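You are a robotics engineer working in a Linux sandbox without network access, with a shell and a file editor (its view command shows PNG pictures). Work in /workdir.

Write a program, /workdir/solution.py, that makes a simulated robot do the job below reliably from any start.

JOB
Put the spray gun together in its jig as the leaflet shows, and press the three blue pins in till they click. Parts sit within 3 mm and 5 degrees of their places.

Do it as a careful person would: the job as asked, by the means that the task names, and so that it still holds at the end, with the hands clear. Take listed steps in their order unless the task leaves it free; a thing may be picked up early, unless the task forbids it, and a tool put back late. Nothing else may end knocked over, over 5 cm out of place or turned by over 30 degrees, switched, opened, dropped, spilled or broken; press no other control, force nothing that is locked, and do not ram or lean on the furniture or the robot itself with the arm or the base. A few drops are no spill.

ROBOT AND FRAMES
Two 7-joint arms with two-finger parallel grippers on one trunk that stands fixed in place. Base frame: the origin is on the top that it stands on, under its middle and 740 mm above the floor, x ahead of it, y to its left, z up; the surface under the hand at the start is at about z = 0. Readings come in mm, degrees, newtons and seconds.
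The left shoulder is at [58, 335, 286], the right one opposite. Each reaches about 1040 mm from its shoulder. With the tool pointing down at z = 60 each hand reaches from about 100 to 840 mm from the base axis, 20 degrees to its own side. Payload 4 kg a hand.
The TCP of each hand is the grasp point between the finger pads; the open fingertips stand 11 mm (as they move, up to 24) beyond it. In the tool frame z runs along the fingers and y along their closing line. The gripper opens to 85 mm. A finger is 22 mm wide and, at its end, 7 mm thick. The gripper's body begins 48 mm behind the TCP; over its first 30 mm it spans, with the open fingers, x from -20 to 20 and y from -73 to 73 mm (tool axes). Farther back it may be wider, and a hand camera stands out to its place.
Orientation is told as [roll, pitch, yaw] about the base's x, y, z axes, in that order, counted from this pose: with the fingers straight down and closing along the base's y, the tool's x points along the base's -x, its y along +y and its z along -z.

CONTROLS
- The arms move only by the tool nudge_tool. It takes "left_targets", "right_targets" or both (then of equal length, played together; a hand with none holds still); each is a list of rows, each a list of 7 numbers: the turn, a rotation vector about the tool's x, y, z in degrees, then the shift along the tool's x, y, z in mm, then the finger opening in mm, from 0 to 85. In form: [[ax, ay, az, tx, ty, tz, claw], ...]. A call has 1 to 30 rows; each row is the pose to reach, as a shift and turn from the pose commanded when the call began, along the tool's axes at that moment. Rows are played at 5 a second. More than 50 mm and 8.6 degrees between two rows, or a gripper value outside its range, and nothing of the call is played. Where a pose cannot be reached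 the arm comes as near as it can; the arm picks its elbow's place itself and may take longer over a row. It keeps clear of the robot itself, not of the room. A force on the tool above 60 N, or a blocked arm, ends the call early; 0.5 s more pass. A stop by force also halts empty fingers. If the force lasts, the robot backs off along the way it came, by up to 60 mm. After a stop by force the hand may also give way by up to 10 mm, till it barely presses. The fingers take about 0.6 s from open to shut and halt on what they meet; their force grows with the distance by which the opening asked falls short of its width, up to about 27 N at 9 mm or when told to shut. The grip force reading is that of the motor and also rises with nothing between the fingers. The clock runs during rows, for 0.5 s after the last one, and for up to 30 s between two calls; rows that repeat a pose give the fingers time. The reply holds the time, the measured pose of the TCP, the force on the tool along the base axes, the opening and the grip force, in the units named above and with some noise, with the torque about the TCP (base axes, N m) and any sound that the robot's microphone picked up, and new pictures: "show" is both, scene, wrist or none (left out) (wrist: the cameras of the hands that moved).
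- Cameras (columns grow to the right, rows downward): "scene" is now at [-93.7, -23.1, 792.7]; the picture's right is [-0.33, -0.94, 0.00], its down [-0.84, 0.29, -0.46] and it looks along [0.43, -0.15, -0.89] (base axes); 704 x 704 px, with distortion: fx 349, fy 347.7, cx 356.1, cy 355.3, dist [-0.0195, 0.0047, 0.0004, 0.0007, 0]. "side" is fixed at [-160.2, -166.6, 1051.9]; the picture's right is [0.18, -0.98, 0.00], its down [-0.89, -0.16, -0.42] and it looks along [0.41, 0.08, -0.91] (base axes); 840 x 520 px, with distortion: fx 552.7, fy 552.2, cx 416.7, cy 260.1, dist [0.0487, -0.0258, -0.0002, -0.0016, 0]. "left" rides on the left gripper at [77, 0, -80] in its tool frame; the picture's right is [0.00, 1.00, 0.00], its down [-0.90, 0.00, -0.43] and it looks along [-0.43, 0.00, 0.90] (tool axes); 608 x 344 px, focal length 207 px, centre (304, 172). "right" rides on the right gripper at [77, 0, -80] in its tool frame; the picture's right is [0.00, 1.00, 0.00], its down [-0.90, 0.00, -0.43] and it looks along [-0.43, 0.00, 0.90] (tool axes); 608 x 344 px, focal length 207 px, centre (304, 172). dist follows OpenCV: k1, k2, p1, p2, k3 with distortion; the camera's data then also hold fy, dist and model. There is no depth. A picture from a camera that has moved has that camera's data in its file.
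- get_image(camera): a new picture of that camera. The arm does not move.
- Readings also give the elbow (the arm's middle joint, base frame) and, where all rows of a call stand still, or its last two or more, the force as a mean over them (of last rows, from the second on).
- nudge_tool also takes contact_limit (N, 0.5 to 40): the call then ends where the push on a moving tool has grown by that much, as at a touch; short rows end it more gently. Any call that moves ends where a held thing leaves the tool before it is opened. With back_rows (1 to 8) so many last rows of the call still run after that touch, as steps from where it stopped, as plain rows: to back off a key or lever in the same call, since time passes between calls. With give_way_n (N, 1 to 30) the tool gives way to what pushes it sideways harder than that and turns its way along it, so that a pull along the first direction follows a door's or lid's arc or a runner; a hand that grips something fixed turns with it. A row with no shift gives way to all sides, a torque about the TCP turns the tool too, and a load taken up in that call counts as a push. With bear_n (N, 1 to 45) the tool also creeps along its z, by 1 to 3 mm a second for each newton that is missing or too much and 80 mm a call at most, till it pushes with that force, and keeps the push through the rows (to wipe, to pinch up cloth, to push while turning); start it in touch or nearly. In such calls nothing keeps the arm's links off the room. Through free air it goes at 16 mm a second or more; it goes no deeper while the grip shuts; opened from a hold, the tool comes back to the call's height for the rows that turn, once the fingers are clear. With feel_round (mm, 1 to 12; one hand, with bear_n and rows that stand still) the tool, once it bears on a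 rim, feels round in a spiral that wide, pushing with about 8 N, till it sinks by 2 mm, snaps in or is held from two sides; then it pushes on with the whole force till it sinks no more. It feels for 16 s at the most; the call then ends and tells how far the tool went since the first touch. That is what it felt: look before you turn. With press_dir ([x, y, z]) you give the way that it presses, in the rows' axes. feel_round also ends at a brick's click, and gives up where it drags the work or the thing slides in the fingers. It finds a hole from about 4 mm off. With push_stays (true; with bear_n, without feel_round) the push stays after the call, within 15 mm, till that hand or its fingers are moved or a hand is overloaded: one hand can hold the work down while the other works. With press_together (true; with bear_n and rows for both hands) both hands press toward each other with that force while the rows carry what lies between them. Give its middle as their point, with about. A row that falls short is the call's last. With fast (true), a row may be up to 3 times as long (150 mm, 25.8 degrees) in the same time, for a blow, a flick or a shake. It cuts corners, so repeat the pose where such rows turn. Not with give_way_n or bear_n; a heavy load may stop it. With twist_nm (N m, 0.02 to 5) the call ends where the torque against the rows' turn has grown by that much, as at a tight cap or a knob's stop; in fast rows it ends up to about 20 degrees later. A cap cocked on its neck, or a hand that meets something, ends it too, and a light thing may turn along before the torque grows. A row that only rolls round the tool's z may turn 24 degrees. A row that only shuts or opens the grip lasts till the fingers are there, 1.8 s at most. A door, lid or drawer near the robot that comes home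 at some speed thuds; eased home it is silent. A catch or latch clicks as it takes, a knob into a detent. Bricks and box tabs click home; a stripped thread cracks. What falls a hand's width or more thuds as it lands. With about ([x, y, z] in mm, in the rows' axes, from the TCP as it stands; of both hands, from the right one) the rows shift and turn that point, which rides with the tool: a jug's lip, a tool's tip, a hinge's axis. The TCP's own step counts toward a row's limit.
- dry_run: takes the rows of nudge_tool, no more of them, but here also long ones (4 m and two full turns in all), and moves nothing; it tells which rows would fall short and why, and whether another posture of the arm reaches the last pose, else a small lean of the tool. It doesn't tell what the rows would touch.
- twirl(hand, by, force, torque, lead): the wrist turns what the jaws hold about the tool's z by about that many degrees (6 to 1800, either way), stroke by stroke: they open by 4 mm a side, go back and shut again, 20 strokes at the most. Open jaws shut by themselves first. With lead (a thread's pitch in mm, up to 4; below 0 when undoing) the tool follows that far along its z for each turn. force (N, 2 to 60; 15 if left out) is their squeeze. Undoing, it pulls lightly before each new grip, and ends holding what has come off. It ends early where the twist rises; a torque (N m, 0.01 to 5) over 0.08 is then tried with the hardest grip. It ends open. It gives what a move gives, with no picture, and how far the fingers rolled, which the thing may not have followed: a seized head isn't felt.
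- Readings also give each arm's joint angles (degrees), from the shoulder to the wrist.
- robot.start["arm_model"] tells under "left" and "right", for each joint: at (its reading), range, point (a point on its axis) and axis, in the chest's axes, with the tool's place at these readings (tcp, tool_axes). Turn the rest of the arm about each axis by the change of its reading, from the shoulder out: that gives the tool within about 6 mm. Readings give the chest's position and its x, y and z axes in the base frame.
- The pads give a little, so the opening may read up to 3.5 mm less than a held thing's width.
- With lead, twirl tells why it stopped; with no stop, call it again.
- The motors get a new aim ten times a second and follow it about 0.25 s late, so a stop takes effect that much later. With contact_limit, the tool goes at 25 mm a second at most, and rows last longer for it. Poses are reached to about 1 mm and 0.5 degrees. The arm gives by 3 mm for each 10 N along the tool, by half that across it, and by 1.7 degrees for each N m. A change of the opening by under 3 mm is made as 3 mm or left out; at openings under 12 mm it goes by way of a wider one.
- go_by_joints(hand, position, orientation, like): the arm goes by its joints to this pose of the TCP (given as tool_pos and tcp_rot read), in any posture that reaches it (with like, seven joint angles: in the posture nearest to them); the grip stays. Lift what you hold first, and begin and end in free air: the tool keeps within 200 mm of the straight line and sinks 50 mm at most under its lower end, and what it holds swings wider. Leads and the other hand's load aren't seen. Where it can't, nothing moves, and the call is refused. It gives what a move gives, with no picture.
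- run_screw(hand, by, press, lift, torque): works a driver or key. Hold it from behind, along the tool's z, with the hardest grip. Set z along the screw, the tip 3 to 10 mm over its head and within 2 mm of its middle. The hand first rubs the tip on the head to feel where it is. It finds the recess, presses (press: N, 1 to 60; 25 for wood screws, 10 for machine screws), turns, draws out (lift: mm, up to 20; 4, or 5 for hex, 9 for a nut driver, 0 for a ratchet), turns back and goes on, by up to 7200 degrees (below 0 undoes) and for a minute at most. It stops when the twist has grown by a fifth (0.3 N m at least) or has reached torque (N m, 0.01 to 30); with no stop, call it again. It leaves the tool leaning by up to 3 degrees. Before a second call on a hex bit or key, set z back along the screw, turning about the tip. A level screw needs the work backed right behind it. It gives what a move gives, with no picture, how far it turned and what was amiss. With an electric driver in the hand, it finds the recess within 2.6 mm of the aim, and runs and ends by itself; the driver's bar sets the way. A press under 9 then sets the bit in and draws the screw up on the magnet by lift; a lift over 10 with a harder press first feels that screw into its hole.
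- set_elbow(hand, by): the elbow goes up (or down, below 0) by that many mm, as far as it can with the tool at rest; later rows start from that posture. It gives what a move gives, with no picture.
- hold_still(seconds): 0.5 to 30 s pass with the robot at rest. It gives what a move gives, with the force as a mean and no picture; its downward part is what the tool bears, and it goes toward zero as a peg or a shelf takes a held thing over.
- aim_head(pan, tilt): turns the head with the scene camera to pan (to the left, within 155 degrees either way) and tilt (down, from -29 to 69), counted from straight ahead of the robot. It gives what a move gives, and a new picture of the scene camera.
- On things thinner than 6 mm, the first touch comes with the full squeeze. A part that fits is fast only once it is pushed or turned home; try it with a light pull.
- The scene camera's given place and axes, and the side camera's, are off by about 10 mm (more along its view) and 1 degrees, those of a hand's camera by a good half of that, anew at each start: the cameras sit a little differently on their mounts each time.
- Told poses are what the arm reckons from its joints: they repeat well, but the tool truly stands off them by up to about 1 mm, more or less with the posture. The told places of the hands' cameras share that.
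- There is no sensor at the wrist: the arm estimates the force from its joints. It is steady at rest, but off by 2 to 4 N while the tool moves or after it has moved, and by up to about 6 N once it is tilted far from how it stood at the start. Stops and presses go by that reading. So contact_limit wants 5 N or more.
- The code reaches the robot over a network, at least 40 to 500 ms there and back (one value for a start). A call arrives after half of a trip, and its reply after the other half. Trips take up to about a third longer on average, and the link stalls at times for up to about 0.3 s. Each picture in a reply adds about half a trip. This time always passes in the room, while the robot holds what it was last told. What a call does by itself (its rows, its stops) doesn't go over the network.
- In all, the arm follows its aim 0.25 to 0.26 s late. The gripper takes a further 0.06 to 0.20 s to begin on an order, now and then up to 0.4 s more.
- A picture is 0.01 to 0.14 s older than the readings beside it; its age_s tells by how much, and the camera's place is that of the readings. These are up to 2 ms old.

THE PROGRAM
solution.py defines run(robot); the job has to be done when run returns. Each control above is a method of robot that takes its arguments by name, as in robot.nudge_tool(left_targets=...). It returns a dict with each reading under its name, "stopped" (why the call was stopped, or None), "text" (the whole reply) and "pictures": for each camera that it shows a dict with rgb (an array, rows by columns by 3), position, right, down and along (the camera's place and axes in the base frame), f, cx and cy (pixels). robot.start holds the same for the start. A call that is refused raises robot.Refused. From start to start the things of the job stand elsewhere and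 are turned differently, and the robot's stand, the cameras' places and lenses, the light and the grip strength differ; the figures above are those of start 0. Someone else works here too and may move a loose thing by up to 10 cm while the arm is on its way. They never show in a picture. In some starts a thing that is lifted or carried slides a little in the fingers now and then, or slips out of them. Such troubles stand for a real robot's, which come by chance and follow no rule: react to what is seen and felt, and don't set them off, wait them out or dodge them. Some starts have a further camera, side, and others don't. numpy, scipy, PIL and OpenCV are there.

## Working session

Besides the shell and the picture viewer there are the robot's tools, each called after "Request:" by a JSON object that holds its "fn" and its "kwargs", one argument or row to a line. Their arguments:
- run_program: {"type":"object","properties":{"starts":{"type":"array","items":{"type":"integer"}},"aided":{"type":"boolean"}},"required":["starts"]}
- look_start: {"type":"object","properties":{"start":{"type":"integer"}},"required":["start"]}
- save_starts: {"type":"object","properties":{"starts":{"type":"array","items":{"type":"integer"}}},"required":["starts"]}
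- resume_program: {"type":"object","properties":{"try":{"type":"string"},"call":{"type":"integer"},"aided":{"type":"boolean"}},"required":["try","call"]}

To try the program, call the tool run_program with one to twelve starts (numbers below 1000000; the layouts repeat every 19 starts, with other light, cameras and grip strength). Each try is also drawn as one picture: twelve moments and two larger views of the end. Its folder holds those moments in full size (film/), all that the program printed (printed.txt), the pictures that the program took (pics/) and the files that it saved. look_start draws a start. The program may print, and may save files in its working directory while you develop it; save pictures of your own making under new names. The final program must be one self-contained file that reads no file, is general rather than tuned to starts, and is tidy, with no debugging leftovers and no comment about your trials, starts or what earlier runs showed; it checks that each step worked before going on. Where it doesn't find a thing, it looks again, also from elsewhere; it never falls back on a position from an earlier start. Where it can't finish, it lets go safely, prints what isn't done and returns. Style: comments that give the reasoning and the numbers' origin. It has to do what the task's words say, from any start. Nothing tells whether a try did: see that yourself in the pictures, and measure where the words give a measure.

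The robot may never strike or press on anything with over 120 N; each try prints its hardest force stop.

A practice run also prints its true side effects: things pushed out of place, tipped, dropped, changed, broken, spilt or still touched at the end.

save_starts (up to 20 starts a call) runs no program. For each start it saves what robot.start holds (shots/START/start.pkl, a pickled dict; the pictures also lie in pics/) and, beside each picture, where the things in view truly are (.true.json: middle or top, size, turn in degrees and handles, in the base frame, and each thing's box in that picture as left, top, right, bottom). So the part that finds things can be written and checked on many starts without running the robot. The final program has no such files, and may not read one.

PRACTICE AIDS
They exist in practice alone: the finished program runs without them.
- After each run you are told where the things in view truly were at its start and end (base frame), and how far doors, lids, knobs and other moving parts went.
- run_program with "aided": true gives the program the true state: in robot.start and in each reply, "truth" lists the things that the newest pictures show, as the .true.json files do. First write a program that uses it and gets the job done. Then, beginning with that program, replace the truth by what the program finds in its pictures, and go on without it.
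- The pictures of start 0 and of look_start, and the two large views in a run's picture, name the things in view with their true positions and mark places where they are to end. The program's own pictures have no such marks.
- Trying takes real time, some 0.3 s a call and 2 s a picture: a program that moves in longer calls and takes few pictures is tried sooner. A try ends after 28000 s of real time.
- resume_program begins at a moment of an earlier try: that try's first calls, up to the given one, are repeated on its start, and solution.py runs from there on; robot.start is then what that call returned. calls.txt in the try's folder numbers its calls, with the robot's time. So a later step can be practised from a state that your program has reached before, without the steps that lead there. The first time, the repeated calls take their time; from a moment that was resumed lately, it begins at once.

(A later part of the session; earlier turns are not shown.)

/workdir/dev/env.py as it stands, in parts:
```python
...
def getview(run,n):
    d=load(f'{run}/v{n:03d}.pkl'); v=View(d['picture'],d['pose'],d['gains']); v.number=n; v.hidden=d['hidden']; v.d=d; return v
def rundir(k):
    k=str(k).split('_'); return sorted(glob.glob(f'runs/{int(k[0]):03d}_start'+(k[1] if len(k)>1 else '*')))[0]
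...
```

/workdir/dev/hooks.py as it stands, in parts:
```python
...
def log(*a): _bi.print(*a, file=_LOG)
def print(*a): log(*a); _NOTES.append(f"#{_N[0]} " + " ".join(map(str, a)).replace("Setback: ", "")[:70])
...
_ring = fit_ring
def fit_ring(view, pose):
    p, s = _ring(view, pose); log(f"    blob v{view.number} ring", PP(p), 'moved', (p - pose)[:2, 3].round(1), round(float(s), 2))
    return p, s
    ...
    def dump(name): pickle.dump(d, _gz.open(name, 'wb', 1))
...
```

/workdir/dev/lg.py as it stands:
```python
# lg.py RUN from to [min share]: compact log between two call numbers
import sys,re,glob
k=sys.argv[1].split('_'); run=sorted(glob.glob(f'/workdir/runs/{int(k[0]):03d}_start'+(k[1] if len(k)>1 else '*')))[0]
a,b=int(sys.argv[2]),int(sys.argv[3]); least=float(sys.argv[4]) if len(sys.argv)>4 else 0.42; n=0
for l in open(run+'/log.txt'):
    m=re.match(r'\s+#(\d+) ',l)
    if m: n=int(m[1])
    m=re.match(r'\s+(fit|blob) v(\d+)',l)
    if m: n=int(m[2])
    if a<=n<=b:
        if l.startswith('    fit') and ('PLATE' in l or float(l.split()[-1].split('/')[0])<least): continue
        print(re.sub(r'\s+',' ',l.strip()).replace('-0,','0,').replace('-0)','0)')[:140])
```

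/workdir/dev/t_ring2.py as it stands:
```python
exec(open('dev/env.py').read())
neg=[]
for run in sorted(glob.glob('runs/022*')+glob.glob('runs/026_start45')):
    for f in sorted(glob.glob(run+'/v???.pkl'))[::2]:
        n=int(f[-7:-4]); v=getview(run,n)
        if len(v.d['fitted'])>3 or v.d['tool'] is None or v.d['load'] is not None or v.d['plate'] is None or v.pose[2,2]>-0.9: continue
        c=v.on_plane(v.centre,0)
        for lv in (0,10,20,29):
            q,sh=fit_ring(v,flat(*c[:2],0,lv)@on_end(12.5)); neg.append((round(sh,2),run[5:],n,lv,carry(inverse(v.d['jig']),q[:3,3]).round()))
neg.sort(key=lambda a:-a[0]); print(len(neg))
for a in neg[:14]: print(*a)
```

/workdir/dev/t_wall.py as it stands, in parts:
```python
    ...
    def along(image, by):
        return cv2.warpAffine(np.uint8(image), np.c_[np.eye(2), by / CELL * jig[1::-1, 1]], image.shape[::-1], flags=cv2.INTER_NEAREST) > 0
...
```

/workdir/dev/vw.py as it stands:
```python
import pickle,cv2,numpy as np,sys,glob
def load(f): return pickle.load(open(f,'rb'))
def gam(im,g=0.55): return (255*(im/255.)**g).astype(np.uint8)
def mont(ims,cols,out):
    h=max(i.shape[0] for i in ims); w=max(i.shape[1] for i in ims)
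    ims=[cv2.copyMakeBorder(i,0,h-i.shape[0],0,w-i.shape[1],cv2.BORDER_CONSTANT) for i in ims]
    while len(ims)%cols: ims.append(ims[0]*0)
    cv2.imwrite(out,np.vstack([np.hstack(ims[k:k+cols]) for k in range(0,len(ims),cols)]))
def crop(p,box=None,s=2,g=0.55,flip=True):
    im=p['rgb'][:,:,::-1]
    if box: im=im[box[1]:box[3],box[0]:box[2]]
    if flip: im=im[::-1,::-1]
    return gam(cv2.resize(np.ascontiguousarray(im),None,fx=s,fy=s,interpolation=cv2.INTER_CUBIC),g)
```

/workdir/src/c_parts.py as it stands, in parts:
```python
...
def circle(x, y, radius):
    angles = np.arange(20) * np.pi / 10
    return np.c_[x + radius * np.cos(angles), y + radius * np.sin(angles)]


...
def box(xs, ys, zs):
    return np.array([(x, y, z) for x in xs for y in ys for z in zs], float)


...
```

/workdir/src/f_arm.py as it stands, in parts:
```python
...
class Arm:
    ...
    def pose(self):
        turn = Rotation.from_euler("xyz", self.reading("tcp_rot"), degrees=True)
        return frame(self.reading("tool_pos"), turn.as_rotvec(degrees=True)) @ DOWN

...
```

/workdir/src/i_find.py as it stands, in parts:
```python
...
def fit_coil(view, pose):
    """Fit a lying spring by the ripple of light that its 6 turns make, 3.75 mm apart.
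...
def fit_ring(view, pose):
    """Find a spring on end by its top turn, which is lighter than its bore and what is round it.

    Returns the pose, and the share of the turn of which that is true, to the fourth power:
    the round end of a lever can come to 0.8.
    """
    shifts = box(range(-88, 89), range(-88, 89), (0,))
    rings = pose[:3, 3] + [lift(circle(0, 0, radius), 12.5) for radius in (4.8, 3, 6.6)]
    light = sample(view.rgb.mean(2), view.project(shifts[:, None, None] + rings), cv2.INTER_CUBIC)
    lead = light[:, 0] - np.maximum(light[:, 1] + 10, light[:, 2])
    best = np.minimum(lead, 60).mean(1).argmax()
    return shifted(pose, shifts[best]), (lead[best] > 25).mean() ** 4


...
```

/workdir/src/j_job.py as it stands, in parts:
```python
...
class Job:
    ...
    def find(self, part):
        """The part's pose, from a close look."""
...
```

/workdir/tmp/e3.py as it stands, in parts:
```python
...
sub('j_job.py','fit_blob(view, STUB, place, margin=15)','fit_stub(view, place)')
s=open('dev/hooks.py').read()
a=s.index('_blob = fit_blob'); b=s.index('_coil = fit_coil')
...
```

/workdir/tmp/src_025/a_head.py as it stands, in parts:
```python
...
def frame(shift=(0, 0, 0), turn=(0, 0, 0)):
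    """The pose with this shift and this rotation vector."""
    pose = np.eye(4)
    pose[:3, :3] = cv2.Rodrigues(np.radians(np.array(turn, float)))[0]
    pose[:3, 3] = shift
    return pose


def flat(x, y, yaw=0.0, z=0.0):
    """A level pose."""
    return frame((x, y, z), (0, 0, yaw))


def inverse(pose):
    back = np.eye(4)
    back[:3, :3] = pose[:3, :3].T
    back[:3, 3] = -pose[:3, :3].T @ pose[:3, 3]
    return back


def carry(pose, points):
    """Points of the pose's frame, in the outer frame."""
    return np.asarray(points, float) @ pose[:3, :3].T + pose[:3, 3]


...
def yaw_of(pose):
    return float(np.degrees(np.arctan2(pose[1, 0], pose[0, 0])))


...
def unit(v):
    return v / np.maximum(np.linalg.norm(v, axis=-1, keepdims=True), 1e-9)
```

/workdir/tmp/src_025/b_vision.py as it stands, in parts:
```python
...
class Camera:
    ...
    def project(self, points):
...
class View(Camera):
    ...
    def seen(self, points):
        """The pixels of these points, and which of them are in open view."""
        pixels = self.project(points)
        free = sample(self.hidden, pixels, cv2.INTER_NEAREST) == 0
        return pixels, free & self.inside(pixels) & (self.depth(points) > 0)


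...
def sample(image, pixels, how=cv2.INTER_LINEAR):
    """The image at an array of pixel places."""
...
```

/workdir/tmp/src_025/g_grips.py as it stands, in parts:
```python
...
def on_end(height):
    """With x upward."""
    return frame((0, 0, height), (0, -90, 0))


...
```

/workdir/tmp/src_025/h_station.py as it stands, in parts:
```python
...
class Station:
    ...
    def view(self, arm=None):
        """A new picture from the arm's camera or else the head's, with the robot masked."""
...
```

View /workdir/tmp/a.png

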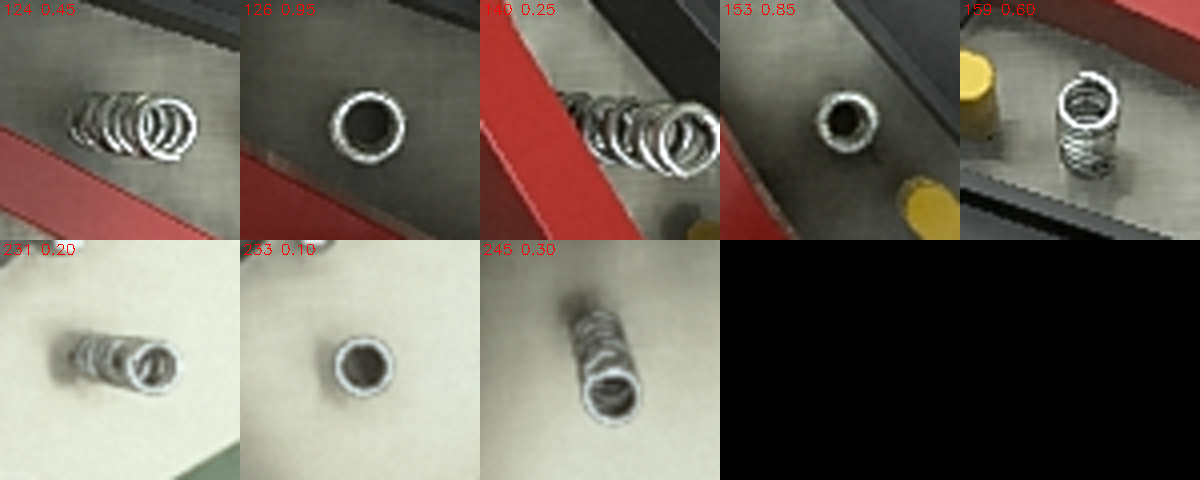

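```bash
cd /workdir; for R in "4.5, 2.6, 6.4" "4.5, 3, 6.2" "4.6, 2.8, 6.2"; do sed -i -E "s/for radius in \([0-9., ]+\)\]$/for radius in ($R)]/" src/i_find.py; grep -c "$R" src/i_find.py; python3 - <<'E'
exec(open('dev/env.py').read())
out=[]
for r,ns in (('25_41',(104,245,383,388)),('25_42',(85,90,96,110)),('26_45',(86,185)),('26_44',(110,144)),('27_45',(126,153,159)),('27_44',(233,))):
    for n in ns:
        v=getview(rundir(r),n); c=np.array([t for t in v.d['truth'] if t['name']=='trigger spring'][0]['centre'])
        p,s=fit_ring(v,frame(c)@on_end(0)); out.append(round(float(s**.25),2))
print(out)
E
python3 dev/t_ring2.py | sed -n 2,4p; done
```

```text
1
[0.95, 0.95, 0.95, 0.5, 1.0, 1.0, 1.0, 0.8, 1.0, 1.0, 0.95, 1.0, 1.0, 1.0, 1.0, 0.3]
0.32 022_start35 104 0 [-73.  59.  13.]
0.32 022_start35 163 0 [-73.  59.  13.]
0.24 022_start29 23 20 [-380.   32.   32.]
1
[0.95, 1.0, 0.95, 0.5, 1.0, 1.0, 0.9, 0.9, 1.0, 1.0, 0.95, 0.85, 1.0, 0.95, 1.0, 0.25]
0.41 022_start35 167 0 [-75.  59.  13.]
0.32 022_start30 42 29 [ 29. -48.  42.]
0.32 022_start32 28 0 [-82.  58.  12.]
1
[0.9, 0.95, 0.9, 0.5, 1.0, 1.0, 0.9, 0.75, 1.0, 1.0, 0.95, 0.9, 1.0, 0.95, 0.85, 0.25]
0.41 022_start35 104 0 [-73.  59.  13.]
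0.41 022_start35 167 0 [-75.  59.  13.]
0.32 022_start29 47 29 [ 30. -48.  42.]
```

```bash
cd /workdir; sed -i -E "s/for radius in \([0-9., ]+\)\]$/for radius in (4.5, 2.6, 6.4)]/" src/i_find.py; sed -i 's/the round end of a lever can come to 0.8\./the round end of a lever can come to three quarters./' src/i_find.py; python3 - <<'E'
s=open('dev/hooks.py').read()
s=s.replace('''p, s = _ring(view, pose); log(f"    blob''','''p, s = _ring(view, pose); s > 0.3 and log(f"    blob''')
open('dev/hooks.py','w').write(s)
E
python3 dev/build.py dev/hooks.py; rm -rf runs/025_start41 runs/025_start42 runs/026_*
```

```text
(no output)
```

Request:
{"fn": "run_program", "kwargs": {
  "starts": [46,47,48,49,50,51,52,53,54,55],
  "aided": true
}}

```text
start 46: the program ran to its end; ended at 688 s after 252 calls; force stops 0; side effects: none; picture: runs/028_start46/film.png
truly, at the start (base frame, mm): safety catch middle [105.0, -1.0, 10.0], turned -144.0 degrees; trigger middle [263.0, 24.0, 10.0], turned 89.0 degrees; gun valve middle [392.0, 163.0, 10.0], turned -98.0 degrees; gun cover middle [320.0, -436.0, 7.0], turned 40.0 degrees; trigger spring middle [402.0, 184.0, 25.0], turned -65.0 degrees; push pin middle [252.0, 330.0, 6.0], turned -66.0 degrees; push pin middle [156.0, -71.0, 6.0], turned -34.0 degrees; push pin middle [191.0, 86.0, 6.0], turned -107.0 degrees; leaflet middle [629.0, -100.0, 133.0], turned -90.0 degrees; pump manifold middle [440.0, 430.0, 28.0], turned -90.0 degrees; parts block middle [382.0, 174.0, 11.0], turned -65.0 degrees; gun shell middle [364.0, -99.0, 20.0], turned -90.0 degrees; plunger seal middle [340.0, 377.0, 5.0], turned -90.0 degrees; plunger seal middle [340.0, 441.0, 5.0], turned -90.0 degrees; brass ring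 middle [270.0, 377.0, 5.0], turned -90.0 degrees; brass ring middle [270.0, 441.0, 5.0], turned -90.0 degrees
truly, at the end (base frame, mm): safety catch middle [298.0, -125.0, 19.0], turned -91.0 degrees; trigger middle [354.0, -97.0, 20.0], turned -91.0 degrees; gun valve middle [349.0, -77.0, 20.0], turned -90.0 degrees; gun cover middle [365.0, -98.0, 27.0], turned -90.0 degrees; trigger spring middle [421.0, -79.0, 20.0], turned 90.0 degrees; push pin middle [298.0, -176.0, 25.0], turned -41.0 degrees; push pin middle [424.0, -25.0, 25.0], turned -58.0 degrees; push pin middle [428.0, -161.0, 25.0], turned 154.0 degrees; brass ring middle [270.0, 505.0, 5.0], turned -90.0 degrees; plunger seal middle [340.0, 505.0, 5.0], turned -90.0 degrees; brass ring middle [270.0, 441.0, 5.0], turned -90.0 degrees; ceramic plunger middle [340.0, 835.0, 20.0], turned -90.0 degrees; plunger seal middle [340.0, 441.0, 5.0], turned -90.0 degrees; brass ring middle [270.0, 377.0, 5.0], turned -90.0 degrees; ceramic plunger middle [340.0, 893.0, 20.0], turned -90.0 degrees
#89 the spring doesn't go down to its place. | #160 stopped (right hand): the held thing left the tool. | #252 The spray gun is put together. [688s]

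start 47: the program ran to its end; ended at 608 s after 220 calls; force stops 0; side effects: none; picture: runs/028_start47/film.png
truly, at the start (base frame, mm): safety catch middle [146.0, -152.0, 10.0], turned 37.0 degrees; trigger middle [296.0, -15.0, 10.0], turned -97.0 degrees; gun valve middle [377.0, -5.0, 10.0], turned -90.0 degrees; gun cover middle [228.0, -461.0, 7.0], turned 86.0 degrees; trigger spring middle [370.0, 94.0, 25.0], turned -81.0 degrees; push pin middle [173.0, -51.0, 6.0], turned 41.0 degrees; push pin middle [140.0, 121.0, 6.0], turned 151.0 degrees; push pin middle [211.0, -177.0, 6.0], turned 175.0 degrees; leaflet middle [605.0, -297.0, 133.0], turned -87.0 degrees; parts block middle [348.0, 90.0, 11.0], turned -81.0 degrees; gun shell middle [364.0, -249.0, 20.0], turned -90.0 degrees; pump manifold middle [440.0, 280.0, 28.0], turned -90.0 degrees; plunger seal middle [340.0, 227.0, 5.0], turned -90.0 degrees; brass ring middle [270.0, 227.0, 5.0], turned -90.0 degrees; plunger seal middle [340.0, 291.0, 5.0], turned -90.0 degrees; brass ring middle [270.0, 291.0, 5.0], turned -90.0 degrees
truly, at the end (base frame, mm): safety catch middle [298.0, -276.0, 19.0], turned -90.0 degrees; trigger middle [354.0, -248.0, 20.0], turned -90.0 degrees; gun valve middle [349.0, -227.0, 20.0], turned -90.0 degrees; gun cover middle [365.0, -248.0, 27.0], turned -90.0 degrees; trigger spring middle [419.0, -227.0, 20.0], turned -90.0 degrees; push pin middle [428.0, -311.0, 25.0], turned -114.0 degrees; push pin middle [298.0, -326.0, 25.0], turned -174.0 degrees; push pin middle [423.0, -175.0, 25.0], turned -92.0 degrees; ceramic plunger middle [340.0, 685.0, 20.0], turned -90.0 degrees
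#191 the pin 3 isn't where it was. | #220 The spray gun is put together. [608s]

start 48: the program ran to its end; ended at 651 s after 199 calls; force stops 0; side effects: none; picture: runs/028_start48/film.png
truly, at the start (base frame, mm): safety catch middle [392.0, 200.0, 10.0], turned -9.0 degrees; trigger middle [159.0, -68.0, 10.0], turned -46.0 degrees; gun valve middle [373.0, 37.0, 10.0], turned -92.0 degrees; gun cover middle [326.0, -462.0, 7.0], turned -158.0 degrees; trigger spring middle [410.0, 73.0, 25.0], turned -109.0 degrees; push pin middle [93.0, 57.0, 6.0], turned 153.0 degrees; push pin middle [214.0, 219.0, 6.0], turned 30.0 degrees; push pin middle [499.0, -112.0, 6.0], turned -65.0 degrees; pump manifold middle [440.0, 330.0, 28.0], turned -90.0 degrees; leaflet middle [629.0, -200.0, 133.0], turned -90.0 degrees; gun shell middle [364.0, -199.0, 20.0], turned -90.0 degrees; plunger seal middle [340.0, 277.0, 5.0], turned -90.0 degrees; parts block middle [389.0, 80.0, 11.0], turned -109.0 degrees; plunger seal middle [340.0, 341.0, 5.0], turned -90.0 degrees; plunger seal middle [340.0, 405.0, 5.0], turned -90.0 degrees; brass ring middle [270.0, 277.0, 5.0], turned -90.0 degrees
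truly, at the end (base frame, mm): safety catch middle [298.0, -226.0, 19.0], turned -92.0 degrees; trigger middle [354.0, -198.0, 20.0], turned -91.0 degrees; gun valve middle [351.0, -177.0, 20.0], turned -90.0 degrees; gun cover middle [364.0, -198.0, 27.0], turned -90.0 degrees; trigger spring middle [421.0, -180.0, 20.0], turned -91.0 degrees; push pin middle [428.0, -261.0, 25.0], turned 108.0 degrees; push pin middle [298.0, -276.0, 26.0], turned 89.0 degrees; push pin middle [423.0, -125.0, 25.0], turned 115.0 degrees; brass ring middle [270.0, 405.0, 5.0], turned -90.0 degrees; plunger seal middle [340.0, 405.0, 5.0], turned -90.0 degrees
#68 stopped (right hand): the held thing left the tool. | #99 the fingers don't get down to the pin 1. | #124 the fingers don't get down to the pin 1. | #194 The spray gun is put together. [651s]

start 49: the program ran to its end; ended at 484 s after 183 calls; force stops 0; side effects: none; picture: runs/028_start49/film.png
truly, at the start (base frame, mm): safety catch middle [169.0, 239.0, 10.0], turned 97.0 degrees; trigger middle [369.0, 120.0, 10.0], turned -109.0 degrees; gun valve middle [382.0, 137.0, 10.0], turned -88.0 degrees; gun cover middle [362.0, -406.0, 7.0], turned 16.0 degrees; trigger spring middle [422.0, 232.0, 25.0], turned -90.0 degrees; push pin middle [103.0, -11.0, 6.0], turned 32.0 degrees; push pin middle [238.0, 254.0, 6.0], turned 95.0 degrees; push pin middle [211.0, 81.0, 6.0], turned -19.0 degrees; gun shell middle [364.0, -99.0, 20.0], turned -90.0 degrees; pump manifold middle [440.0, 430.0, 28.0], turned -90.0 degrees; leaflet middle [607.0, -135.0, 133.0], turned -89.0 degrees; plunger seal middle [340.0, 441.0, 5.0], turned -90.0 degrees; plunger seal middle [340.0, 377.0,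 5.0], turned -90.0 degrees; plunger seal middle [340.0, 505.0, 5.0], turned -90.0 degrees; parts block middle [400.0, 232.0, 11.0], turned -90.0 degrees; brass ring middle [270.0, 441.0, 5.0], turned -90.0 degrees
truly, at the end (base frame, mm): safety catch middle [298.0, -126.0, 19.0], turned -90.0 degrees; trigger middle [354.0, -98.0, 20.0], turned -91.0 degrees; gun valve middle [349.0, -77.0, 20.0], turned -90.0 degrees; gun cover middle [365.0, -98.0, 27.0], turned -90.0 degrees; trigger spring middle [420.0, -78.0, 20.0], turned -90.0 degrees; push pin middle [299.0, -177.0, 25.0], turned -50.0 degrees; push pin middle [428.0, -161.0, 25.0], turned 148.0 degrees; push pin middle [423.0, -25.0, 25.0], turned 156.0 degrees; brass ring middle [270.0, 505.0, 5.0], turned -90.0 degrees; plunger seal middle [340.0, 505.0, 5.0], turned -90.0 degrees; brass ring middle [270.0, 441.0, 5.0], turned -90.0 degrees; ceramic plunger middle [340.0, 835.0, 20.0], turned -90.0 degrees; plunger seal middle [340.0, 441.0, 5.0], turned -90.0 degrees; brass ring middle [270.0, 377.0, 5.0], turned -90.0 degrees; ceramic plunger middle [340.0, 893.0, 20.0], turned -90.0 degrees
#183 The spray gun is put together. [484s]

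start 50: the program ran to its end; ended at 849 s after 310 calls; force stops 0; side effects: none; picture: runs/028_start50/film.png
truly, at the start (base frame, mm): safety catch middle [622.0, 123.0, 10.0], turned -6.0 degrees; trigger middle [791.0, 228.0, 10.0], turned 121.0 degrees; gun valve middle [745.0, -77.0, 10.0], turned -180.0 degrees; gun cover middle [209.0, 59.0, 7.0], turned -157.0 degrees; trigger spring middle [797.0, -57.0, 25.0], turned 167.0 degrees; push pin middle [712.0, 146.0, 6.0], turned 131.0 degrees; push pin middle [617.0, -83.0, 7.0], turned -30.0 degrees; push pin middle [716.0, -264.0, 6.0], turned -115.0 degrees; leaflet middle [465.0, -318.0, 133.0], turned -177.0 degrees; gun shell middle [501.0, -64.0, 20.0], turned -180.0 degrees
truly, at the end (base frame, mm): safety catch middle [475.0, 3.0, 19.0], turned 180.0 degrees; trigger middle [502.0, -54.0, 20.0], turned 180.0 degrees; gun valve middle [523.0, -49.0, 20.0], turned 180.0 degrees; gun cover middle [502.0, -64.0, 27.0], turned -180.0 degrees; trigger spring middle [522.0, -121.0, 20.0], turned -180.0 degrees; push pin middle [440.0, -128.0, 25.0], turned 127.0 degrees; push pin middle [576.0, -123.0, 25.0], turned -54.0 degrees; push pin middle [424.0, 2.0, 25.0], turned -128.0 degrees; leaflet middle [465.0, -318.0, 133.0], turned -177.0 degrees; gun shell middle [502.0, -64.0, 20.0], turned -180.0 degrees
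#48 no hand can take the trigger as it lies. | #173 DRAG pin 1 | #222 the fingers didn't close on the pin 2. | #230 the fingers didn't close on the pin 2. | #310 The spray gun is put together. [848s]

start 51: the program ran to its end; ended at 811 s after 271 calls; force stops 0; side effects: none; picture: runs/028_start51/film.png
truly, at the start (base frame, mm): safety catch middle [44.0, -84.0, 10.0], turned -141.0 degrees; trigger middle [196.0, 31.0, 10.0], turned -88.0 degrees; gun valve middle [278.0, 64.0, 10.0], turned -90.0 degrees; gun cover middle [244.0, -521.0, 7.0], turned 177.0 degrees; trigger spring middle [328.0, 126.0, 25.0], turned -85.0 degrees; push pin middle [146.0, 92.0, 6.0], turned -65.0 degrees; push pin middle [147.0, 202.0, 6.0], turned 81.0 degrees; push pin middle [75.0, 75.0, 6.0], turned -35.0 degrees; leaflet middle [503.0, -209.0, 133.0], turned -91.0 degrees; parts block middle [306.0, 124.0, 11.0], turned -85.0 degrees; pump manifold middle [340.0, 330.0, 28.0], turned -90.0 degrees; plunger seal middle [240.0, 277.0, 5.0], turned -90.0 degrees; gun shell middle [264.0, -199.0, 20.0], turned -90.0 degrees; plunger seal middle [240.0, 341.0, 5.0], turned -90.0 degrees; brass ring middle [170.0, 277.0, 5.0], turned -90.0 degrees; plunger seal middle [240.0, 405.0, 5.0], turned -90.0 degrees
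truly, at the end (base frame, mm): safety catch middle [197.0, -226.0, 19.0], turned -90.0 degrees; trigger middle [254.0, -198.0, 20.0], turned -91.0 degrees; gun valve middle [249.0, -176.0, 20.0], turned -90.0 degrees; gun cover middle [264.0, -198.0, 27.0], turned -90.0 degrees; trigger spring middle [320.0, -178.0, 20.0], turned 90.0 degrees; push pin middle [323.0, -125.0, 25.0], turned 98.0 degrees; push pin middle [197.0, -276.0, 25.0], turned 89.0 degrees; push pin middle [327.0, -261.0, 25.0], turned 81.0 degrees; ceramic plunger middle [240.0, 793.0, 20.0], turned -90.0 degrees; ceramic plunger middle [240.0, 851.0, 20.0], turned -90.0 degrees; brass ring middle [170.0, 405.0, 5.0], turned -90.0 degrees; plunger seal middle [240.0, 405.0, 5.0], turned -90.0 degrees; leaflet middle [529.0, 570.0, 133.0], turned -90.0 degrees; brass ring middle [170.0, 341.0, 5.0], turned -90.0 degrees
#105 the spring doesn't go down to its place. | #148 the cover isn't where it was. | #271 The spray gun is put together. [811s]

start 52: the program ran to its end; ended at 616 s after 226 calls; force stops 0; side effects: none; picture: runs/028_start52/film.png
truly, at the start (base frame, mm): safety catch middle [396.0, 206.0, 10.0], turned -64.0 degrees; trigger middle [166.0, -6.0, 10.0], turned -68.0 degrees; gun valve middle [327.0, 45.0, 10.0], turned -90.0 degrees; gun cover middle [275.0, -560.0, 7.0], turned 9.0 degrees; trigger spring middle [337.0, 131.0, 25.0], turned -91.0 degrees; push pin middle [72.0, 143.0, 6.0], turned -137.0 degrees; push pin middle [81.0, 93.0, 6.0], turned -180.0 degrees; push pin middle [561.0, 30.0, 6.0], turned -162.0 degrees; pump manifold middle [390.0, 330.0, 28.0], turned -90.0 degrees; leaflet middle [563.0, -228.0, 133.0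], turned -86.0 degrees; leaflet middle [579.0, 570.0, 133.0], turned -90.0 degrees; plunger seal middle [290.0, 341.0, 5.0], turned -90.0 degrees; plunger seal middle [290.0, 277.0, 5.0], turned -90.0 degrees; gun shell middle [314.0, -199.0, 20.0], turned -90.0 degrees; plunger seal middle [290.0, 405.0, 5.0], turned -90.0 degrees; parts block middle [315.0, 131.0, 11.0], turned -91.0 degrees
truly, at the end (base frame, mm): safety catch middle [248.0, -225.0, 19.0], turned -91.0 degrees; trigger middle [304.0, -197.0, 20.0], turned -91.0 degrees; gun valve middle [299.0, -176.0, 20.0], turned -90.0 degrees; gun cover middle [315.0, -198.0, 27.0], turned -90.0 degrees; trigger spring middle [371.0, -178.0, 20.0], turned -91.0 degrees; push pin middle [378.0, -261.0, 25.0], turned -94.0 degrees; push pin middle [374.0, -125.0, 25.0], turned 153.0 degrees; push pin middle [248.0, -276.0, 26.0], turned -86.0 degrees; ceramic plunger middle [290.0, 735.0, 20.0], turned -90.0 degrees; brass ring middle [220.0, 405.0, 5.0], turned -90.0 degrees; plunger seal middle [290.0, 405.0, 5.0], turned -90.0 degrees
#186 DRAG pin 3 | #226 The spray gun is put together. [616s]

start 53: the program ran to its end; ended at 553 s after 178 calls; force stops 0; side effects: none; picture: runs/028_start53/film.png
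truly, at the start (base frame, mm): safety catch middle [182.0, 148.0, 10.0], turned -64.0 degrees; trigger middle [262.0, -39.0, 10.0], turned -87.0 degrees; gun valve middle [328.0, 14.0, 10.0], turned -89.0 degrees; gun cover middle [166.0, -515.0, 7.0], turned -20.0 degrees; trigger spring middle [376.0, 70.0, 25.0], turned -86.0 degrees; push pin middle [167.0, 4.0, 6.0], turned 149.0 degrees; push pin middle [113.0, -105.0, 6.0], turned -86.0 degrees; push pin middle [473.0, 145.0, 6.0], turned 177.0 degrees; leaflet middle [569.0, -229.0, 133.0], turned -88.0 degrees; pump manifold middle [390.0, 280.0, 28.0], turned -90.0 degrees; gun shell middle [314.0, -249.0, 20.0], turned -90.0 degrees; parts block middle [354.0, 69.0, 11.0], turned -86.0 degrees; plunger seal middle [290.0, 227.0, 5.0], turned -90.0 degrees; plunger seal middle [290.0, 291.0, 5.0], turned -90.0 degrees; brass ring middle [220.0, 227.0, 5.0], turned -90.0 degrees; plunger seal middle [290.0, 355.0, 5.0], turned -90.0 degrees
truly, at the end (base frame, mm): safety catch middle [248.0, -276.0, 19.0], turned -91.0 degrees; trigger middle [304.0, -248.0, 20.0], turned -91.0 degrees; gun valve middle [299.0, -227.0, 20.0], turned -90.0 degrees; gun cover middle [314.0, -248.0, 27.0], turned -90.0 degrees; trigger spring middle [369.0, -228.0, 20.0], turned -90.0 degrees; push pin middle [373.0, -175.0, 25.0], turned 131.0 degrees; push pin middle [377.0, -311.0, 25.0], turned -58.0 degrees; push pin middle [247.0, -326.0, 25.0], turned -41.0 degrees; ceramic plunger middle [290.0, 685.0, 20.0], turned -90.0 degrees; ceramic plunger middle [290.0, 743.0, 20.0], turned -90.0 degrees; ceramic plunger middle [290.0, 801.0, 20.0], turned -90.0 degrees; brass ring middle [220.0, 355.0, 5.0], turned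 -90.0 degrees
#177 The spray gun is put together. [553s]

start 54: the program ran to its end; ended at 529 s after 208 calls; force stops 0; side effects: none; picture: runs/028_start54/film.png
truly, at the start (base frame, mm): safety catch middle [198.0, -173.0, 10.0], turned -65.0 degrees; trigger middle [324.0, -59.0, 10.0], turned -85.0 degrees; gun valve middle [363.0, -5.0, 10.0], turned -86.0 degrees; gun cover middle [353.0, -492.0, 7.0], turned -92.0 degrees; trigger spring middle [352.0, 73.0, 25.0], turned -87.0 degrees; push pin middle [370.0, 183.0, 6.0], turned 35.0 degrees; push pin middle [494.0, -136.0, 6.0], turned -160.0 degrees; push pin middle [160.0, -90.0, 6.0], turned -17.0 degrees; gun shell middle [364.0, -249.0, 20.0], turned -90.0 degrees; leaflet middle [626.0, -234.0, 133.0], turned -89.0 degrees; parts block middle [330.0, 72.0, 11.0], turned -87.0 degrees; pump manifold middle [440.0, 280.0, 28.0], turned -90.0 degrees; plunger seal middle [340.0, 227.0, 5.0], turned -90.0 degrees
truly, at the end (base frame, mm): safety catch middle [297.0, -275.0, 19.0], turned -91.0 degrees; trigger middle [354.0, -248.0, 20.0], turned -90.0 degrees; gun valve middle [349.0, -227.0, 20.0], turned -91.0 degrees; gun cover middle [364.0, -248.0, 27.0], turned -90.0 degrees; trigger spring middle [420.0, -229.0, 20.0], turned -90.0 degrees; push pin middle [427.0, -311.0, 25.0], turned -113.0 degrees; push pin middle [423.0, -175.0, 25.0], turned -56.0 degrees; push pin middle [297.0, -326.0, 26.0], turned 106.0 degrees; ceramic plunger middle [340.0, 685.0, 20.0], turned -90.0 degrees
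#97 the cover doesn't go down to its place. | #208 The spray gun is put together. [529s]

start 55: the program ran to its end; ended at 757 s after 264 calls; force stops 0; side effects: none; picture: runs/028_start55/film.png
truly, at the start (base frame, mm): safety catch middle [171.0, 49.0, 10.0], turned -69.0 degrees; trigger middle [203.0, -133.0, 10.0], turned -153.0 degrees; gun valve middle [377.0, 45.0, 10.0], turned -90.0 degrees; gun cover middle [279.0, -533.0, 7.0], turned 17.0 degrees; trigger spring middle [364.0, 52.0, 25.0], turned -87.0 degrees; push pin middle [538.0, 43.0, 6.0], turned 50.0 degrees; push pin middle [496.0, 229.0, 6.0], turned 101.0 degrees; push pin middle [444.0, 191.0, 6.0], turned -145.0 degrees; leaflet middle [600.0, -215.0, 133.0], turned -88.0 degrees; gun shell middle [364.0, -199.0, 20.0], turned -90.0 degrees; pump manifold middle [440.0, 330.0, 28.0], turned -90.0 degrees; plunger seal middle [340.0, 277.0, 5.0], turned -90.0 degrees; plunger seal middle [340.0, 341.0, 5.0], turned -90.0 degrees; plunger seal middle [340.0, 405.0, 5.0], turned -90.0 degrees; parts block middle [342.0, 50.0, 11.0], turned -87.0 degrees; brass ring middle [270.0, 277.0, 5.0], turned -90.0 degrees
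truly, at the end (base frame, mm): safety catch middle [297.0, -226.0, 19.0], turned -88.0 degrees; trigger middle [354.0, -199.0, 20.0], turned -90.0 degrees; gun valve middle [349.0, -178.0, 20.0], turned -90.0 degrees; gun cover middle [364.0, -199.0, 27.0], turned -90.0 degrees; trigger spring middle [419.0, -179.0, 20.0], turned -90.0 degrees; push pin middle [423.0, -125.0, 25.0], turned 161.0 degrees; push pin middle [298.0, -278.0, 25.0], turned 2.0 degrees; push pin middle [428.0, -261.0, 25.0], turned -100.0 degrees; ceramic plunger middle [340.0, 851.0, 20.0], turned -90.0 degrees; brass ring middle [270.0, 405.0, 5.0], turned -90.0 degrees; plunger seal middle [340.0, 405.0, 5.0], turned -90.0 degrees
#16 the camera can't be measured against the jig. | #223 stopped (left hand): the held thing left the tool. | #264 The spray gun is put together. [757s]
```

```bash
cd /workdir; python3 dev/lg.py 28_46 56 104 | grep -v "PLATE" | cut -c1-120 | awk 'NR<40 || NR>70'
```

```text
#56 170s r go (402.2,182.3,92.0|114,0,0) q[56,53,1,64,-1,63,-122]
blob v57 coil (403.3,180.0,25.5|[ 0. 0. -66.]) moved [ 0.5 -2.9] 0.76
#58 175s r nu (403.2,179.6,46.9|114,0,0) gap 18.8 F[-1, 0, 0]
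#59 176s r nu (403.4,179.7,47.2|114,0,0) gap 10.7 F[-1, 0, 0]
#60 178s r nu (403.1,180.0,75.1|114,0,0) gap 10.7 F[1, 1, -1] off[-4.2 0.3 0.4]
TRUTH trigger spring [401, 184, 53, -66, 1]
#61 181s r go (330.0,7.2,74.8|98,0,0) q[52,34,2,108,-2,38,-131] off[-3.5 0.5 0.1]
TRUTH trigger spring [329, 11, 53, -82, 1]
#62 182s r go (420.4,-80.1,74.4|90,0,0) q[35,35,0,106,-1,38,-124] off[-3.7 0.5 -0.3]
TRUTH trigger spring [420, -76, 53, -90, 1]
#64 186s r nu (420.4,-79.5,47.2|90,0,0) gap 10.4 F[-1, 1, 0] off[-3.1 0.4 0.5] TOUCH
TRUTH trigger spring [420, -76, 25, -90, 1]
lower spring short 4.2
#65 188s r nu (420.2,-80.1,74.1|90,0,0) gap 10.4 F[0, 0, -1] off[-3.7 0.3 0.4]
TRUTH trigger spring [420, -76, 52, -90, 1]
#66 189s r go (420.0,-80.1,73.8|90,0,0) q[35,35,1,107,-1,38,-124] off[-3.7 0. 0.1]
#68 193s r nu (420.2,-77.9,47.1|90,0,0) gap 10.4 F[-1, -1, 1] off[-3.5 0.3 0.4] TOUCH
TRUTH trigger spring [420, -74, 25, -90, 1]
lower spring short 4.4
#69 195s r nu (420.1,-78.4,74.9|90,0,0) gap 10.4 F[0, 0, 0] off[-4. 0.2 0.2]
TRUTH trigger spring [420, -74, 53, -90, 1]
#70 196s r go (420.1,-80.0,74.1|90,0,0) q[36,35,2,107,-2,38,-123] off[-3.6 0.2 0.4]
TRUTH trigger spring [420, -76, 52, -90, 1]
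#72 199s r nu (420.2,-81.6,53.3|90,0,0) gap 10.4 F[-1, 0, 0] off[-3.2 0.2 -0.4] TOUCH
TRUTH trigger spring [420, -78, 32, -90, 1]
lower spring short 10.6
#73 201s r nu (420.0,-81.8,75.1|90,0,0) gap 10.4 F[0, 1, 0] off[-3.4 0.1 0.4]
TRUTH trigger spring [420, -78, 53, -90, 1]
#74 202s r go (420.2,-79.8,74.5|90,0,0) q[36,35,2,107,-2,38,-123] off[-3.4 0.3 -0.2]
TRUTH trigger spring [420, -76, 53, -90, 1]
#76 206s r nu (419.2,-79.8,47.2|90,0,0) gap 10.4 F[0, 0, 1] off[-3.4 0.3 0.5] TOUCH
TRUTH trigger spring [419, -76, 25, -90, 1]
lower spring short 4.6
#77 208s r nu (418.9,-79.8,74.5|90,0,0) gap 10.4 F[1, 1, -2] off[-3.4 -0. -0.2]
TRUTH trigger spring [419, -76, 53, -90, 1]
#78 208s r go (420.1,-80.2,74.4|90,0,0) q[35,35,1,107,-1,38,-124] off[-3.8 0.2 -0.3]
#80 212s r nu (422.1,-79.8,47.3|90,0,0) gap 10.4 F[-1, 0, 1] off[-3.4 0.2 0.6] TOUCH
TRUTH trigger spring [422, -76, 25, -90, 1]
lower spring short 4.5
#98 252s r nu (420.8,-298.3,26.9|90,0,0) gap 19.7 F[0, 1, 0]
#99 254s r nu (420.9,-298.3,27.0|90,0,0) gap 10.7 F[0, 0, 0]
#100 256s r nu (420.4,-298.2,74.3|90,0,0) gap 10.7 F[0, 0, -1] off[-2.2 0.3 -0.2]
TRUTH trigger spring [420, -296, 53, -90, 0]
#101 264s r go (420.2,-79.9,74.5|270,0,0) q[35,35,0,106,0,38,55] off[-1. -0.2 -0. ]
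TRUTH trigger spring [420, -81, 53, 90, 0]
#103 268s r nu (420.8,-79.3,42.1|270,0,0) gap 10.4 F[0, 0, 0] off[-0.6 0.2 -0.4]
TRUTH trigger spring [421, -80, 21, 90, 0]
lower spring short -0.4
#104 269s r nu (420.8,-79.2,42.1|270,0,0) gap 16.5 F[0, 0, 0] off[-0.7 0.2 0.6]
```

```bash
cd /workdir; grep -E "TRUTH (trigger spring|gun shell|gun valve)|lower spring|sits spring|coil" runs/028_start48/log.txt | sed -e 's/ \+/ /g' | cut -c1-110 | tail -22; echo; grep -E "TRUTH (trigger spring|gun shell)|lower spring|sits spring" runs/028_start51/log.txt | sed -e 's/ \+/ /g' | cut -c1-110 | tail -32 | tr '\n' ';'
```

```text
 blob v47 coil (464.3,57.9,5.5|[ 0. 0. -48.]) moved [-2.2 4.3] 0.04
 blob v47 coil (434.4,-24.6,5.5|[ -0. -0. -174.]) moved [6.4 5.9] 0.15
 blob v47 coil (381.3,-30.5,5.5|[ 0. 0. -51.]) moved [-4.3 4.9] 0.05
 blob v47 coil (409.6,73.3,25.5|[ -0. -0. -108.]) moved [ 0.5 -0.8] 0.76
 blob v49 coil (409.9,75.0,25.5|[ -0. -0. -108.]) moved [0.3 1.7] 0.61
 TRUTH trigger spring [410, 73, 52, -108, 0]
 TRUTH trigger spring [332, -95, 53, -96, 1]
 TRUTH trigger spring [421, -179, 53, -90, 1]
 TRUTH trigger spring [420, -179, 20, -90, 1]
 lower spring short -0.2
 blob v59 coil (421.0,-179.1,19.9|[ -0. -0. -90.2]) moved [ 0.2 -2.4] 0.67
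 sits spring True
 TRUTH gun valve [373, 37, 58, -92, 0]
 TRUTH gun valve [350, -177, 20, -90, 0]
 blob v76 coil (421.3,-178.7,19.9|[ 0. 0. -89.9]) moved [-0.2 -1.7] 0.81
 sits spring True
 TRUTH gun valve [350, -176, 19, -90, 5]
 TRUTH gun valve [350, -177, 20, -90, 0]
 TRUTH trigger spring [421, -180, 20, -92, 1]

 TRUTH trigger spring [320, -179, 32, -90, 0]; lower spring short 11.1; TRUTH trigger spring [319, -179, 53, -90, 0]; TRUTH trigger spring [319, -177, 53, -90, 0]; TRUTH trigger spring [318, -177, 25, -90, 0]; lower spring short 5.2; TRUTH trigger spring [318, -177, 53, -90, 0]; TRUTH trigger spring [320, -177, 53, -90, 0]; TRUTH trigger spring [323, -177, 25, -90, 0]; lower spring short 4.7; TRUTH trigger spring [322, -177, 53, -90, 0]; TRUTH trigger spring [320, -173, 25, -90, 0]; lower spring short 4.9; TRUTH trigger spring [320, -174, 53, -90, 0]; TRUTH trigger spring [320, -177, 53, -90, 0]; TRUTH trigger spring [321, -180, 32, -90, 0]; lower spring short 11.3; TRUTH trigger spring [320, -181, 53, -90, 0]; TRUTH trigger spring [423, 106, 103, -90, 0]; TRUTH trigger spring [500, 142, 52, -90, 0]; TRUTH trigger spring [500, 142, 6, -90, 0]; lower spring short 0.1; TRUTH trigger spring [500, 141, 53, -90, 0]; TRUTH trigger spring [391, 77, 103, -126, 0]; TRUTH trigger spring [284, -115, 103, 126, 0]; TRUTH trigger spring [321, -179, 53, 90, 0]; TRUTH trigger spring [320, -179, 20, 90, 0]; lower spring short -0.2; sits spring True; sits spring True; sits spring True; TRUTH trigger spring [319, -177, 20, 90, 1];
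```

```bash
cd /workdir; cat > dev/t_coil3.py <<'E'
exec(open('dev/env.py').read())
import re
rows=[]
for run in sorted(glob.glob('runs/02[0278]*')):
    for f in sorted(glob.glob(run+'/v???.pkl')):
        n=int(f[-7:-4])
        if n>170: break
        d=load(f); t=[t for t in d['truth'] or [] if t['name']=='trigger spring']
        if not t or d['tool'] is None or d['load'] is not None or d['mount'] is None or len(d['fitted'])>4: continue
        t=t[0]; c=np.array(t['centre'],float)
        z={25:25.5,26:25.5,5:5.5,6:5.5,20:20}.get(int(c[2]))
        if z is None or np.linalg.norm(d['pose'][:3,3]-c)>215: continue
        v=getview(run,n)
        if not v.seen(c+box((-12,12),(-12,12),(0,)))[1].all(): continue
        rows.append((run,n,flat(*c[:2],t['yaw'],z)))
pickle.dump(rows,open('tmp/coilrows.pkl','wb')); print(len(rows))
E
python3 dev/t_coil3.py; cat > dev/t_coil4.py <<'E'
exec(open('dev/env.py').read())
if len(sys.argv)>1: exec(open(sys.argv[1]).read())
out=[]
for run,n,T in load('tmp/coilrows.pkl'):
    if not os.path.exists(run): continue
    v=getview(run,n); p,s=fit_coil(v,T@flat(1.5,-1,5)); e=(inverse(T)@p)[:3,3]; ray=carry(inverse(T),v.eye)
    out.append((T[2,3],ray[0]/ray[2],ray[1]/ray[2],e[0],e[1],(yaw_of(inverse(T)@p)+90)%180-90,s))
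o=np.array(out)
for z in (25.5,5.5,20):
    a=o[(o[:,0]==z)&(o[:,6]>.45)]
    print('z',z,len(a),'of',(o[:,0]==z).sum())
    for lo,hi in ((0,.2),(.2,.45),(.45,2)):
        b=a[(abs(a[:,1])>=lo)&(abs(a[:,1])<hi)]
        if len(b): e=b[:,3]*np.sign(b[:,1]); print(f'  tan {lo}-{hi} n{len(b)} meantan {abs(b[:,1]).mean():.2f} along(toward eye) {e.mean():.2f}+-{e.std():.2f} max {abs(e).max():.1f} across sd {b[:,4].std():.2f} yaw sd {b[:,5].std():.1f} share {b[:,6].mean():.2f}')
E
python3 dev/t_coil4.py
```

```text
231
z 25.5 102 of 102
  tan 0-0.2 n47 meantan 0.03 along(toward eye) -0.19+-0.67 max 1.4 across sd 0.58 yaw sd 1.5 share 0.75
  tan 0.2-0.45 n8 meantan 0.35 along(toward eye) 0.75+-0.67 max 2.1 across sd 0.56 yaw sd 1.5 share 0.80
  tan 0.45-2 n47 meantan 0.68 along(toward eye) 0.61+-1.47 max 4.6 across sd 0.65 yaw sd 1.6 share 0.77
z 5.5 16 of 16
  tan 0-0.2 n7 meantan 0.03 along(toward eye) 0.45+-0.27 max 1.0 across sd 0.35 yaw sd 1.0 share 0.73
  tan 0.2-0.45 n3 meantan 0.42 along(toward eye) 0.71+-0.77 max 1.7 across sd 0.20 yaw sd 1.4 share 0.72
  tan 0.45-2 n6 meantan 0.64 along(toward eye) 0.38+-1.04 max 2.5 across sd 0.24 yaw sd 1.1 share 0.79
z 20 87 of 113
  tan 0-0.2 n1 meantan 0.01 along(toward eye) 1.25+-0.00 max 1.3 across sd 0.00 yaw sd 0.0 share 0.65
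  tan 0.2-0.45 n58 meantan 0.34 along(toward eye) -0.60+-0.68 max 2.4 across sd 0.83 yaw sd 1.3 share 0.81
  tan 0.45-2 n28 meantan 0.51 along(toward eye) -0.39+-0.57 max 1.3 across sd 0.58 yaw sd 1.4 share 0.81
```

```bash
cd /workdir; cat > tmp/c1.py <<'E'
def fit_coil(view, pose):
    windows, finds = np.lib.stride_tricks.sliding_window_view, []
    patch = box(np.arange(-24, 24, 0.375), np.arange(-10, 10, 0.5), (0,)).reshape(128, 40, 3)
    for yaw in range(-90, 90, 3):
        turned = pose @ flat(0, 0, yaw)
        axis = turned[:3, 0]
        facing = 4.7 * unit(np.cross(np.cross(axis, view.eye - pose[:3, 3]), axis))  # its lit side
        light = sample(view.rgb, view.project(carry(turned, patch) + facing), cv2.INTER_CUBIC).mean(2)
        wave = (light - cv2.blur(light, (1, 10))) * np.exp(2j * np.pi * patch[..., 0] / 3.75)
        ripple = windows(abs(windows(wave, 60, 0).mean(2)), 18, 1).mean(2)  # over 22.5 x 9 mm
        i, j = np.unravel_index(ripple.argmax(), ripple.shape)
        best = np.s_[i:i + 60, j:j + 18]
        finds.append((ripple[i, j], turned, wave, best, np.sqrt(2) * ripple[i, j] / (light[best].std(0).mean() + 3)))
    top, turned, wave, best, share = max(finds, key=lambda find: find[0])
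    mid = patch[best].mean((0, 1))
    phase = unit_(wave[best].mean(0))
    amp = ndimage.uniform_filter1d((wave[:, best[1]] * phase.conj()).real.mean(1), 10) / top
    w = np.clip(amp - LO, 0, HI) * (abs(patch[:, 0, 0] - mid[0]) < 19)
    mid[0] = (w * patch[:, 0, 0]).sum() / w.sum()
    return turned @ frame(mid), share
def unit_(z): return z / (abs(z) + 1e-6)
LO, HI = map(float, sys.argv[2:4])
E
for p in "0.2 0.3" "0.1 0.5" "0.35 0.2"; do echo $p; python3 dev/t_coil4.py tmp/c1.py $p | cut -c1-100; done
```

```text
0.2 0.3
z 25.5 102 of 102
  tan 0-0.2 n47 meantan 0.03 along(toward eye) -0.26+-0.93 max 2.5 across sd 0.58 yaw sd 1.5 share 0
  tan 0.2-0.45 n8 meantan 0.35 along(toward eye) 0.90+-0.63 max 1.6 across sd 0.56 yaw sd 1.5 share 
  tan 0.45-2 n47 meantan 0.68 along(toward eye) 0.66+-1.08 max 4.2 across sd 0.66 yaw sd 1.6 share 0
z 5.5 16 of 16
  tan 0-0.2 n7 meantan 0.03 along(toward eye) 0.36+-0.49 max 1.0 across sd 0.35 yaw sd 1.0 share 0.7
  tan 0.2-0.45 n3 meantan 0.42 along(toward eye) 1.49+-1.55 max 3.5 across sd 0.22 yaw sd 1.4 share 
  tan 0.45-2 n6 meantan 0.64 along(toward eye) 0.43+-0.75 max 1.9 across sd 0.24 yaw sd 1.1 share 0.
z 20 87 of 113
  tan 0-0.2 n1 meantan 0.01 along(toward eye) -1.25+-0.00 max 1.2 across sd 0.00 yaw sd 0.0 share 0.
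  tan 0.2-0.45 n58 meantan 0.34 along(toward eye) 0.13+-0.66 max 1.5 across sd 0.83 yaw sd 1.3 share
  tan 0.45-2 n28 meantan 0.51 along(toward eye) 0.04+-0.70 max 1.6 across sd 0.58 yaw sd 1.4 share 0
0.1 0.5
z 25.5 102 of 102
  tan 0-0.2 n47 meantan 0.03 along(toward eye) -0.27+-0.92 max 2.5 across sd 0.58 yaw sd 1.5 share 0
  tan 0.2-0.45 n8 meantan 0.35 along(toward eye) 0.89+-0.60 max 1.6 across sd 0.56 yaw sd 1.5 share 
  tan 0.45-2 n47 meantan 0.68 along(toward eye) 0.69+-1.08 max 4.2 across sd 0.66 yaw sd 1.6 share 0
z 5.5 16 of 16
  tan 0-0.2 n7 meantan 0.03 along(toward eye) 0.38+-0.54 max 1.2 across sd 0.35 yaw sd 1.0 share 0.7
  tan 0.2-0.45 n3 meantan 0.42 along(toward eye) 1.48+-1.51 max 3.4 across sd 0.22 yaw sd 1.4 share 
  tan 0.45-2 n6 meantan 0.64 along(toward eye) 0.50+-0.72 max 1.9 across sd 0.24 yaw sd 1.1 share 0.
z 20 87 of 113
  tan 0-0.2 n1 meantan 0.01 along(toward eye) -1.16+-0.00 max 1.2 across sd 0.00 yaw sd 0.0 share 0.
  tan 0.2-0.45 n58 meantan 0.34 along(toward eye) 0.14+-0.65 max 1.4 across sd 0.83 yaw sd 1.3 share
  tan 0.45-2 n28 meantan 0.51 along(toward eye) 0.03+-0.68 max 1.5 across sd 0.58 yaw sd 1.4 share 0
0.35 0.2
z 25.5 102 of 102
  tan 0-0.2 n47 meantan 0.03 along(toward eye) -0.26+-0.92 max 2.4 across sd 0.58 yaw sd 1.5 share 0
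  tan 0.2-0.45 n8 meantan 0.35 along(toward eye) 0.98+-0.66 max 1.8 across sd 0.56 yaw sd 1.5 share 
  tan 0.45-2 n47 meantan 0.68 along(toward eye) 0.64+-1.14 max 4.2 across sd 0.65 yaw sd 1.6 share 0
z 5.5 16 of 16
  tan 0-0.2 n7 meantan 0.03 along(toward eye) 0.33+-0.54 max 1.1 across sd 0.35 yaw sd 1.0 share 0.7
  tan 0.2-0.45 n3 meantan 0.42 along(toward eye) 1.36+-1.32 max 3.0 across sd 0.22 yaw sd 1.4 share 
  tan 0.45-2 n6 meantan 0.64 along(toward eye) 0.46+-0.70 max 1.9 across sd 0.24 yaw sd 1.1 share 0.
z 20 87 of 113
  tan 0-0.2 n1 meantan 0.01 along(toward eye) -1.31+-0.00 max 1.3 across sd 0.00 yaw sd 0.0 share 0.
  tan 0.2-0.45 n58 meantan 0.34 along(toward eye) 0.06+-0.61 max 1.4 across sd 0.83 yaw sd 1.3 share
  tan 0.45-2 n28 meantan 0.51 along(toward eye) 0.03+-0.70 max 1.7 across sd 0.58 yaw sd 1.4 share 0
```

```bash
cd /workdir; python3 - <<'E'
exec(open('dev/env.py').read())
R=[]
for run,n,T in load('tmp/coilrows.pkl'):
    if T[2,3]==20 or not os.path.exists(run): continue
    v=getview(run,n); p,s=fit_coil(v,T@flat(1.5,-1,5)); e=(inverse(T)@p)[:3,3]; ray=carry(inverse(T),v.eye)
    R.append((abs(e[0]),run,n,T,p,e[0]*np.sign(ray[0]),ray[0]/ray[2]))
R.sort(key=lambda r:-r[0]); ims=[]
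for _,run,n,T,p,e,t in R[:8]:
    v=getview(run,n); print(run,n,round(e,1),round(t,2))
    u=v.project(T[:3,3]).astype(int); c=v.rgb[u[1]-30:u[1]+30,u[0]-30:u[0]+30,::-1]
    im=cv2.resize(np.uint8(np.clip(c,0,255)),(360,360),interpolation=cv2.INTER_CUBIC)
    for P,col in ((T,(0,255,0)),(p,(255,0,255))):
        for q in (v.project(carry(P,[(-12.5,0,0),(12.5,0,0)]))-u+30.5)*6: cv2.circle(im,tuple(q.astype(int)),3,col,-1)
    ims.append(im)
mont(ims,4,'tmp/a.png')
E
```

```text
runs/022_start35 123 4.6 1.19
runs/028_start46 57 4.0 0.54
runs/028_start48 49 3.2 -0.51
runs/028_start46 97 2.5 0.53
runs/028_start55 73 2.5 0.53
runs/020_start21 88 2.1 -0.49
runs/020_start22 61 2.1 0.49
runs/022_start33 67 2.1 0.56
```

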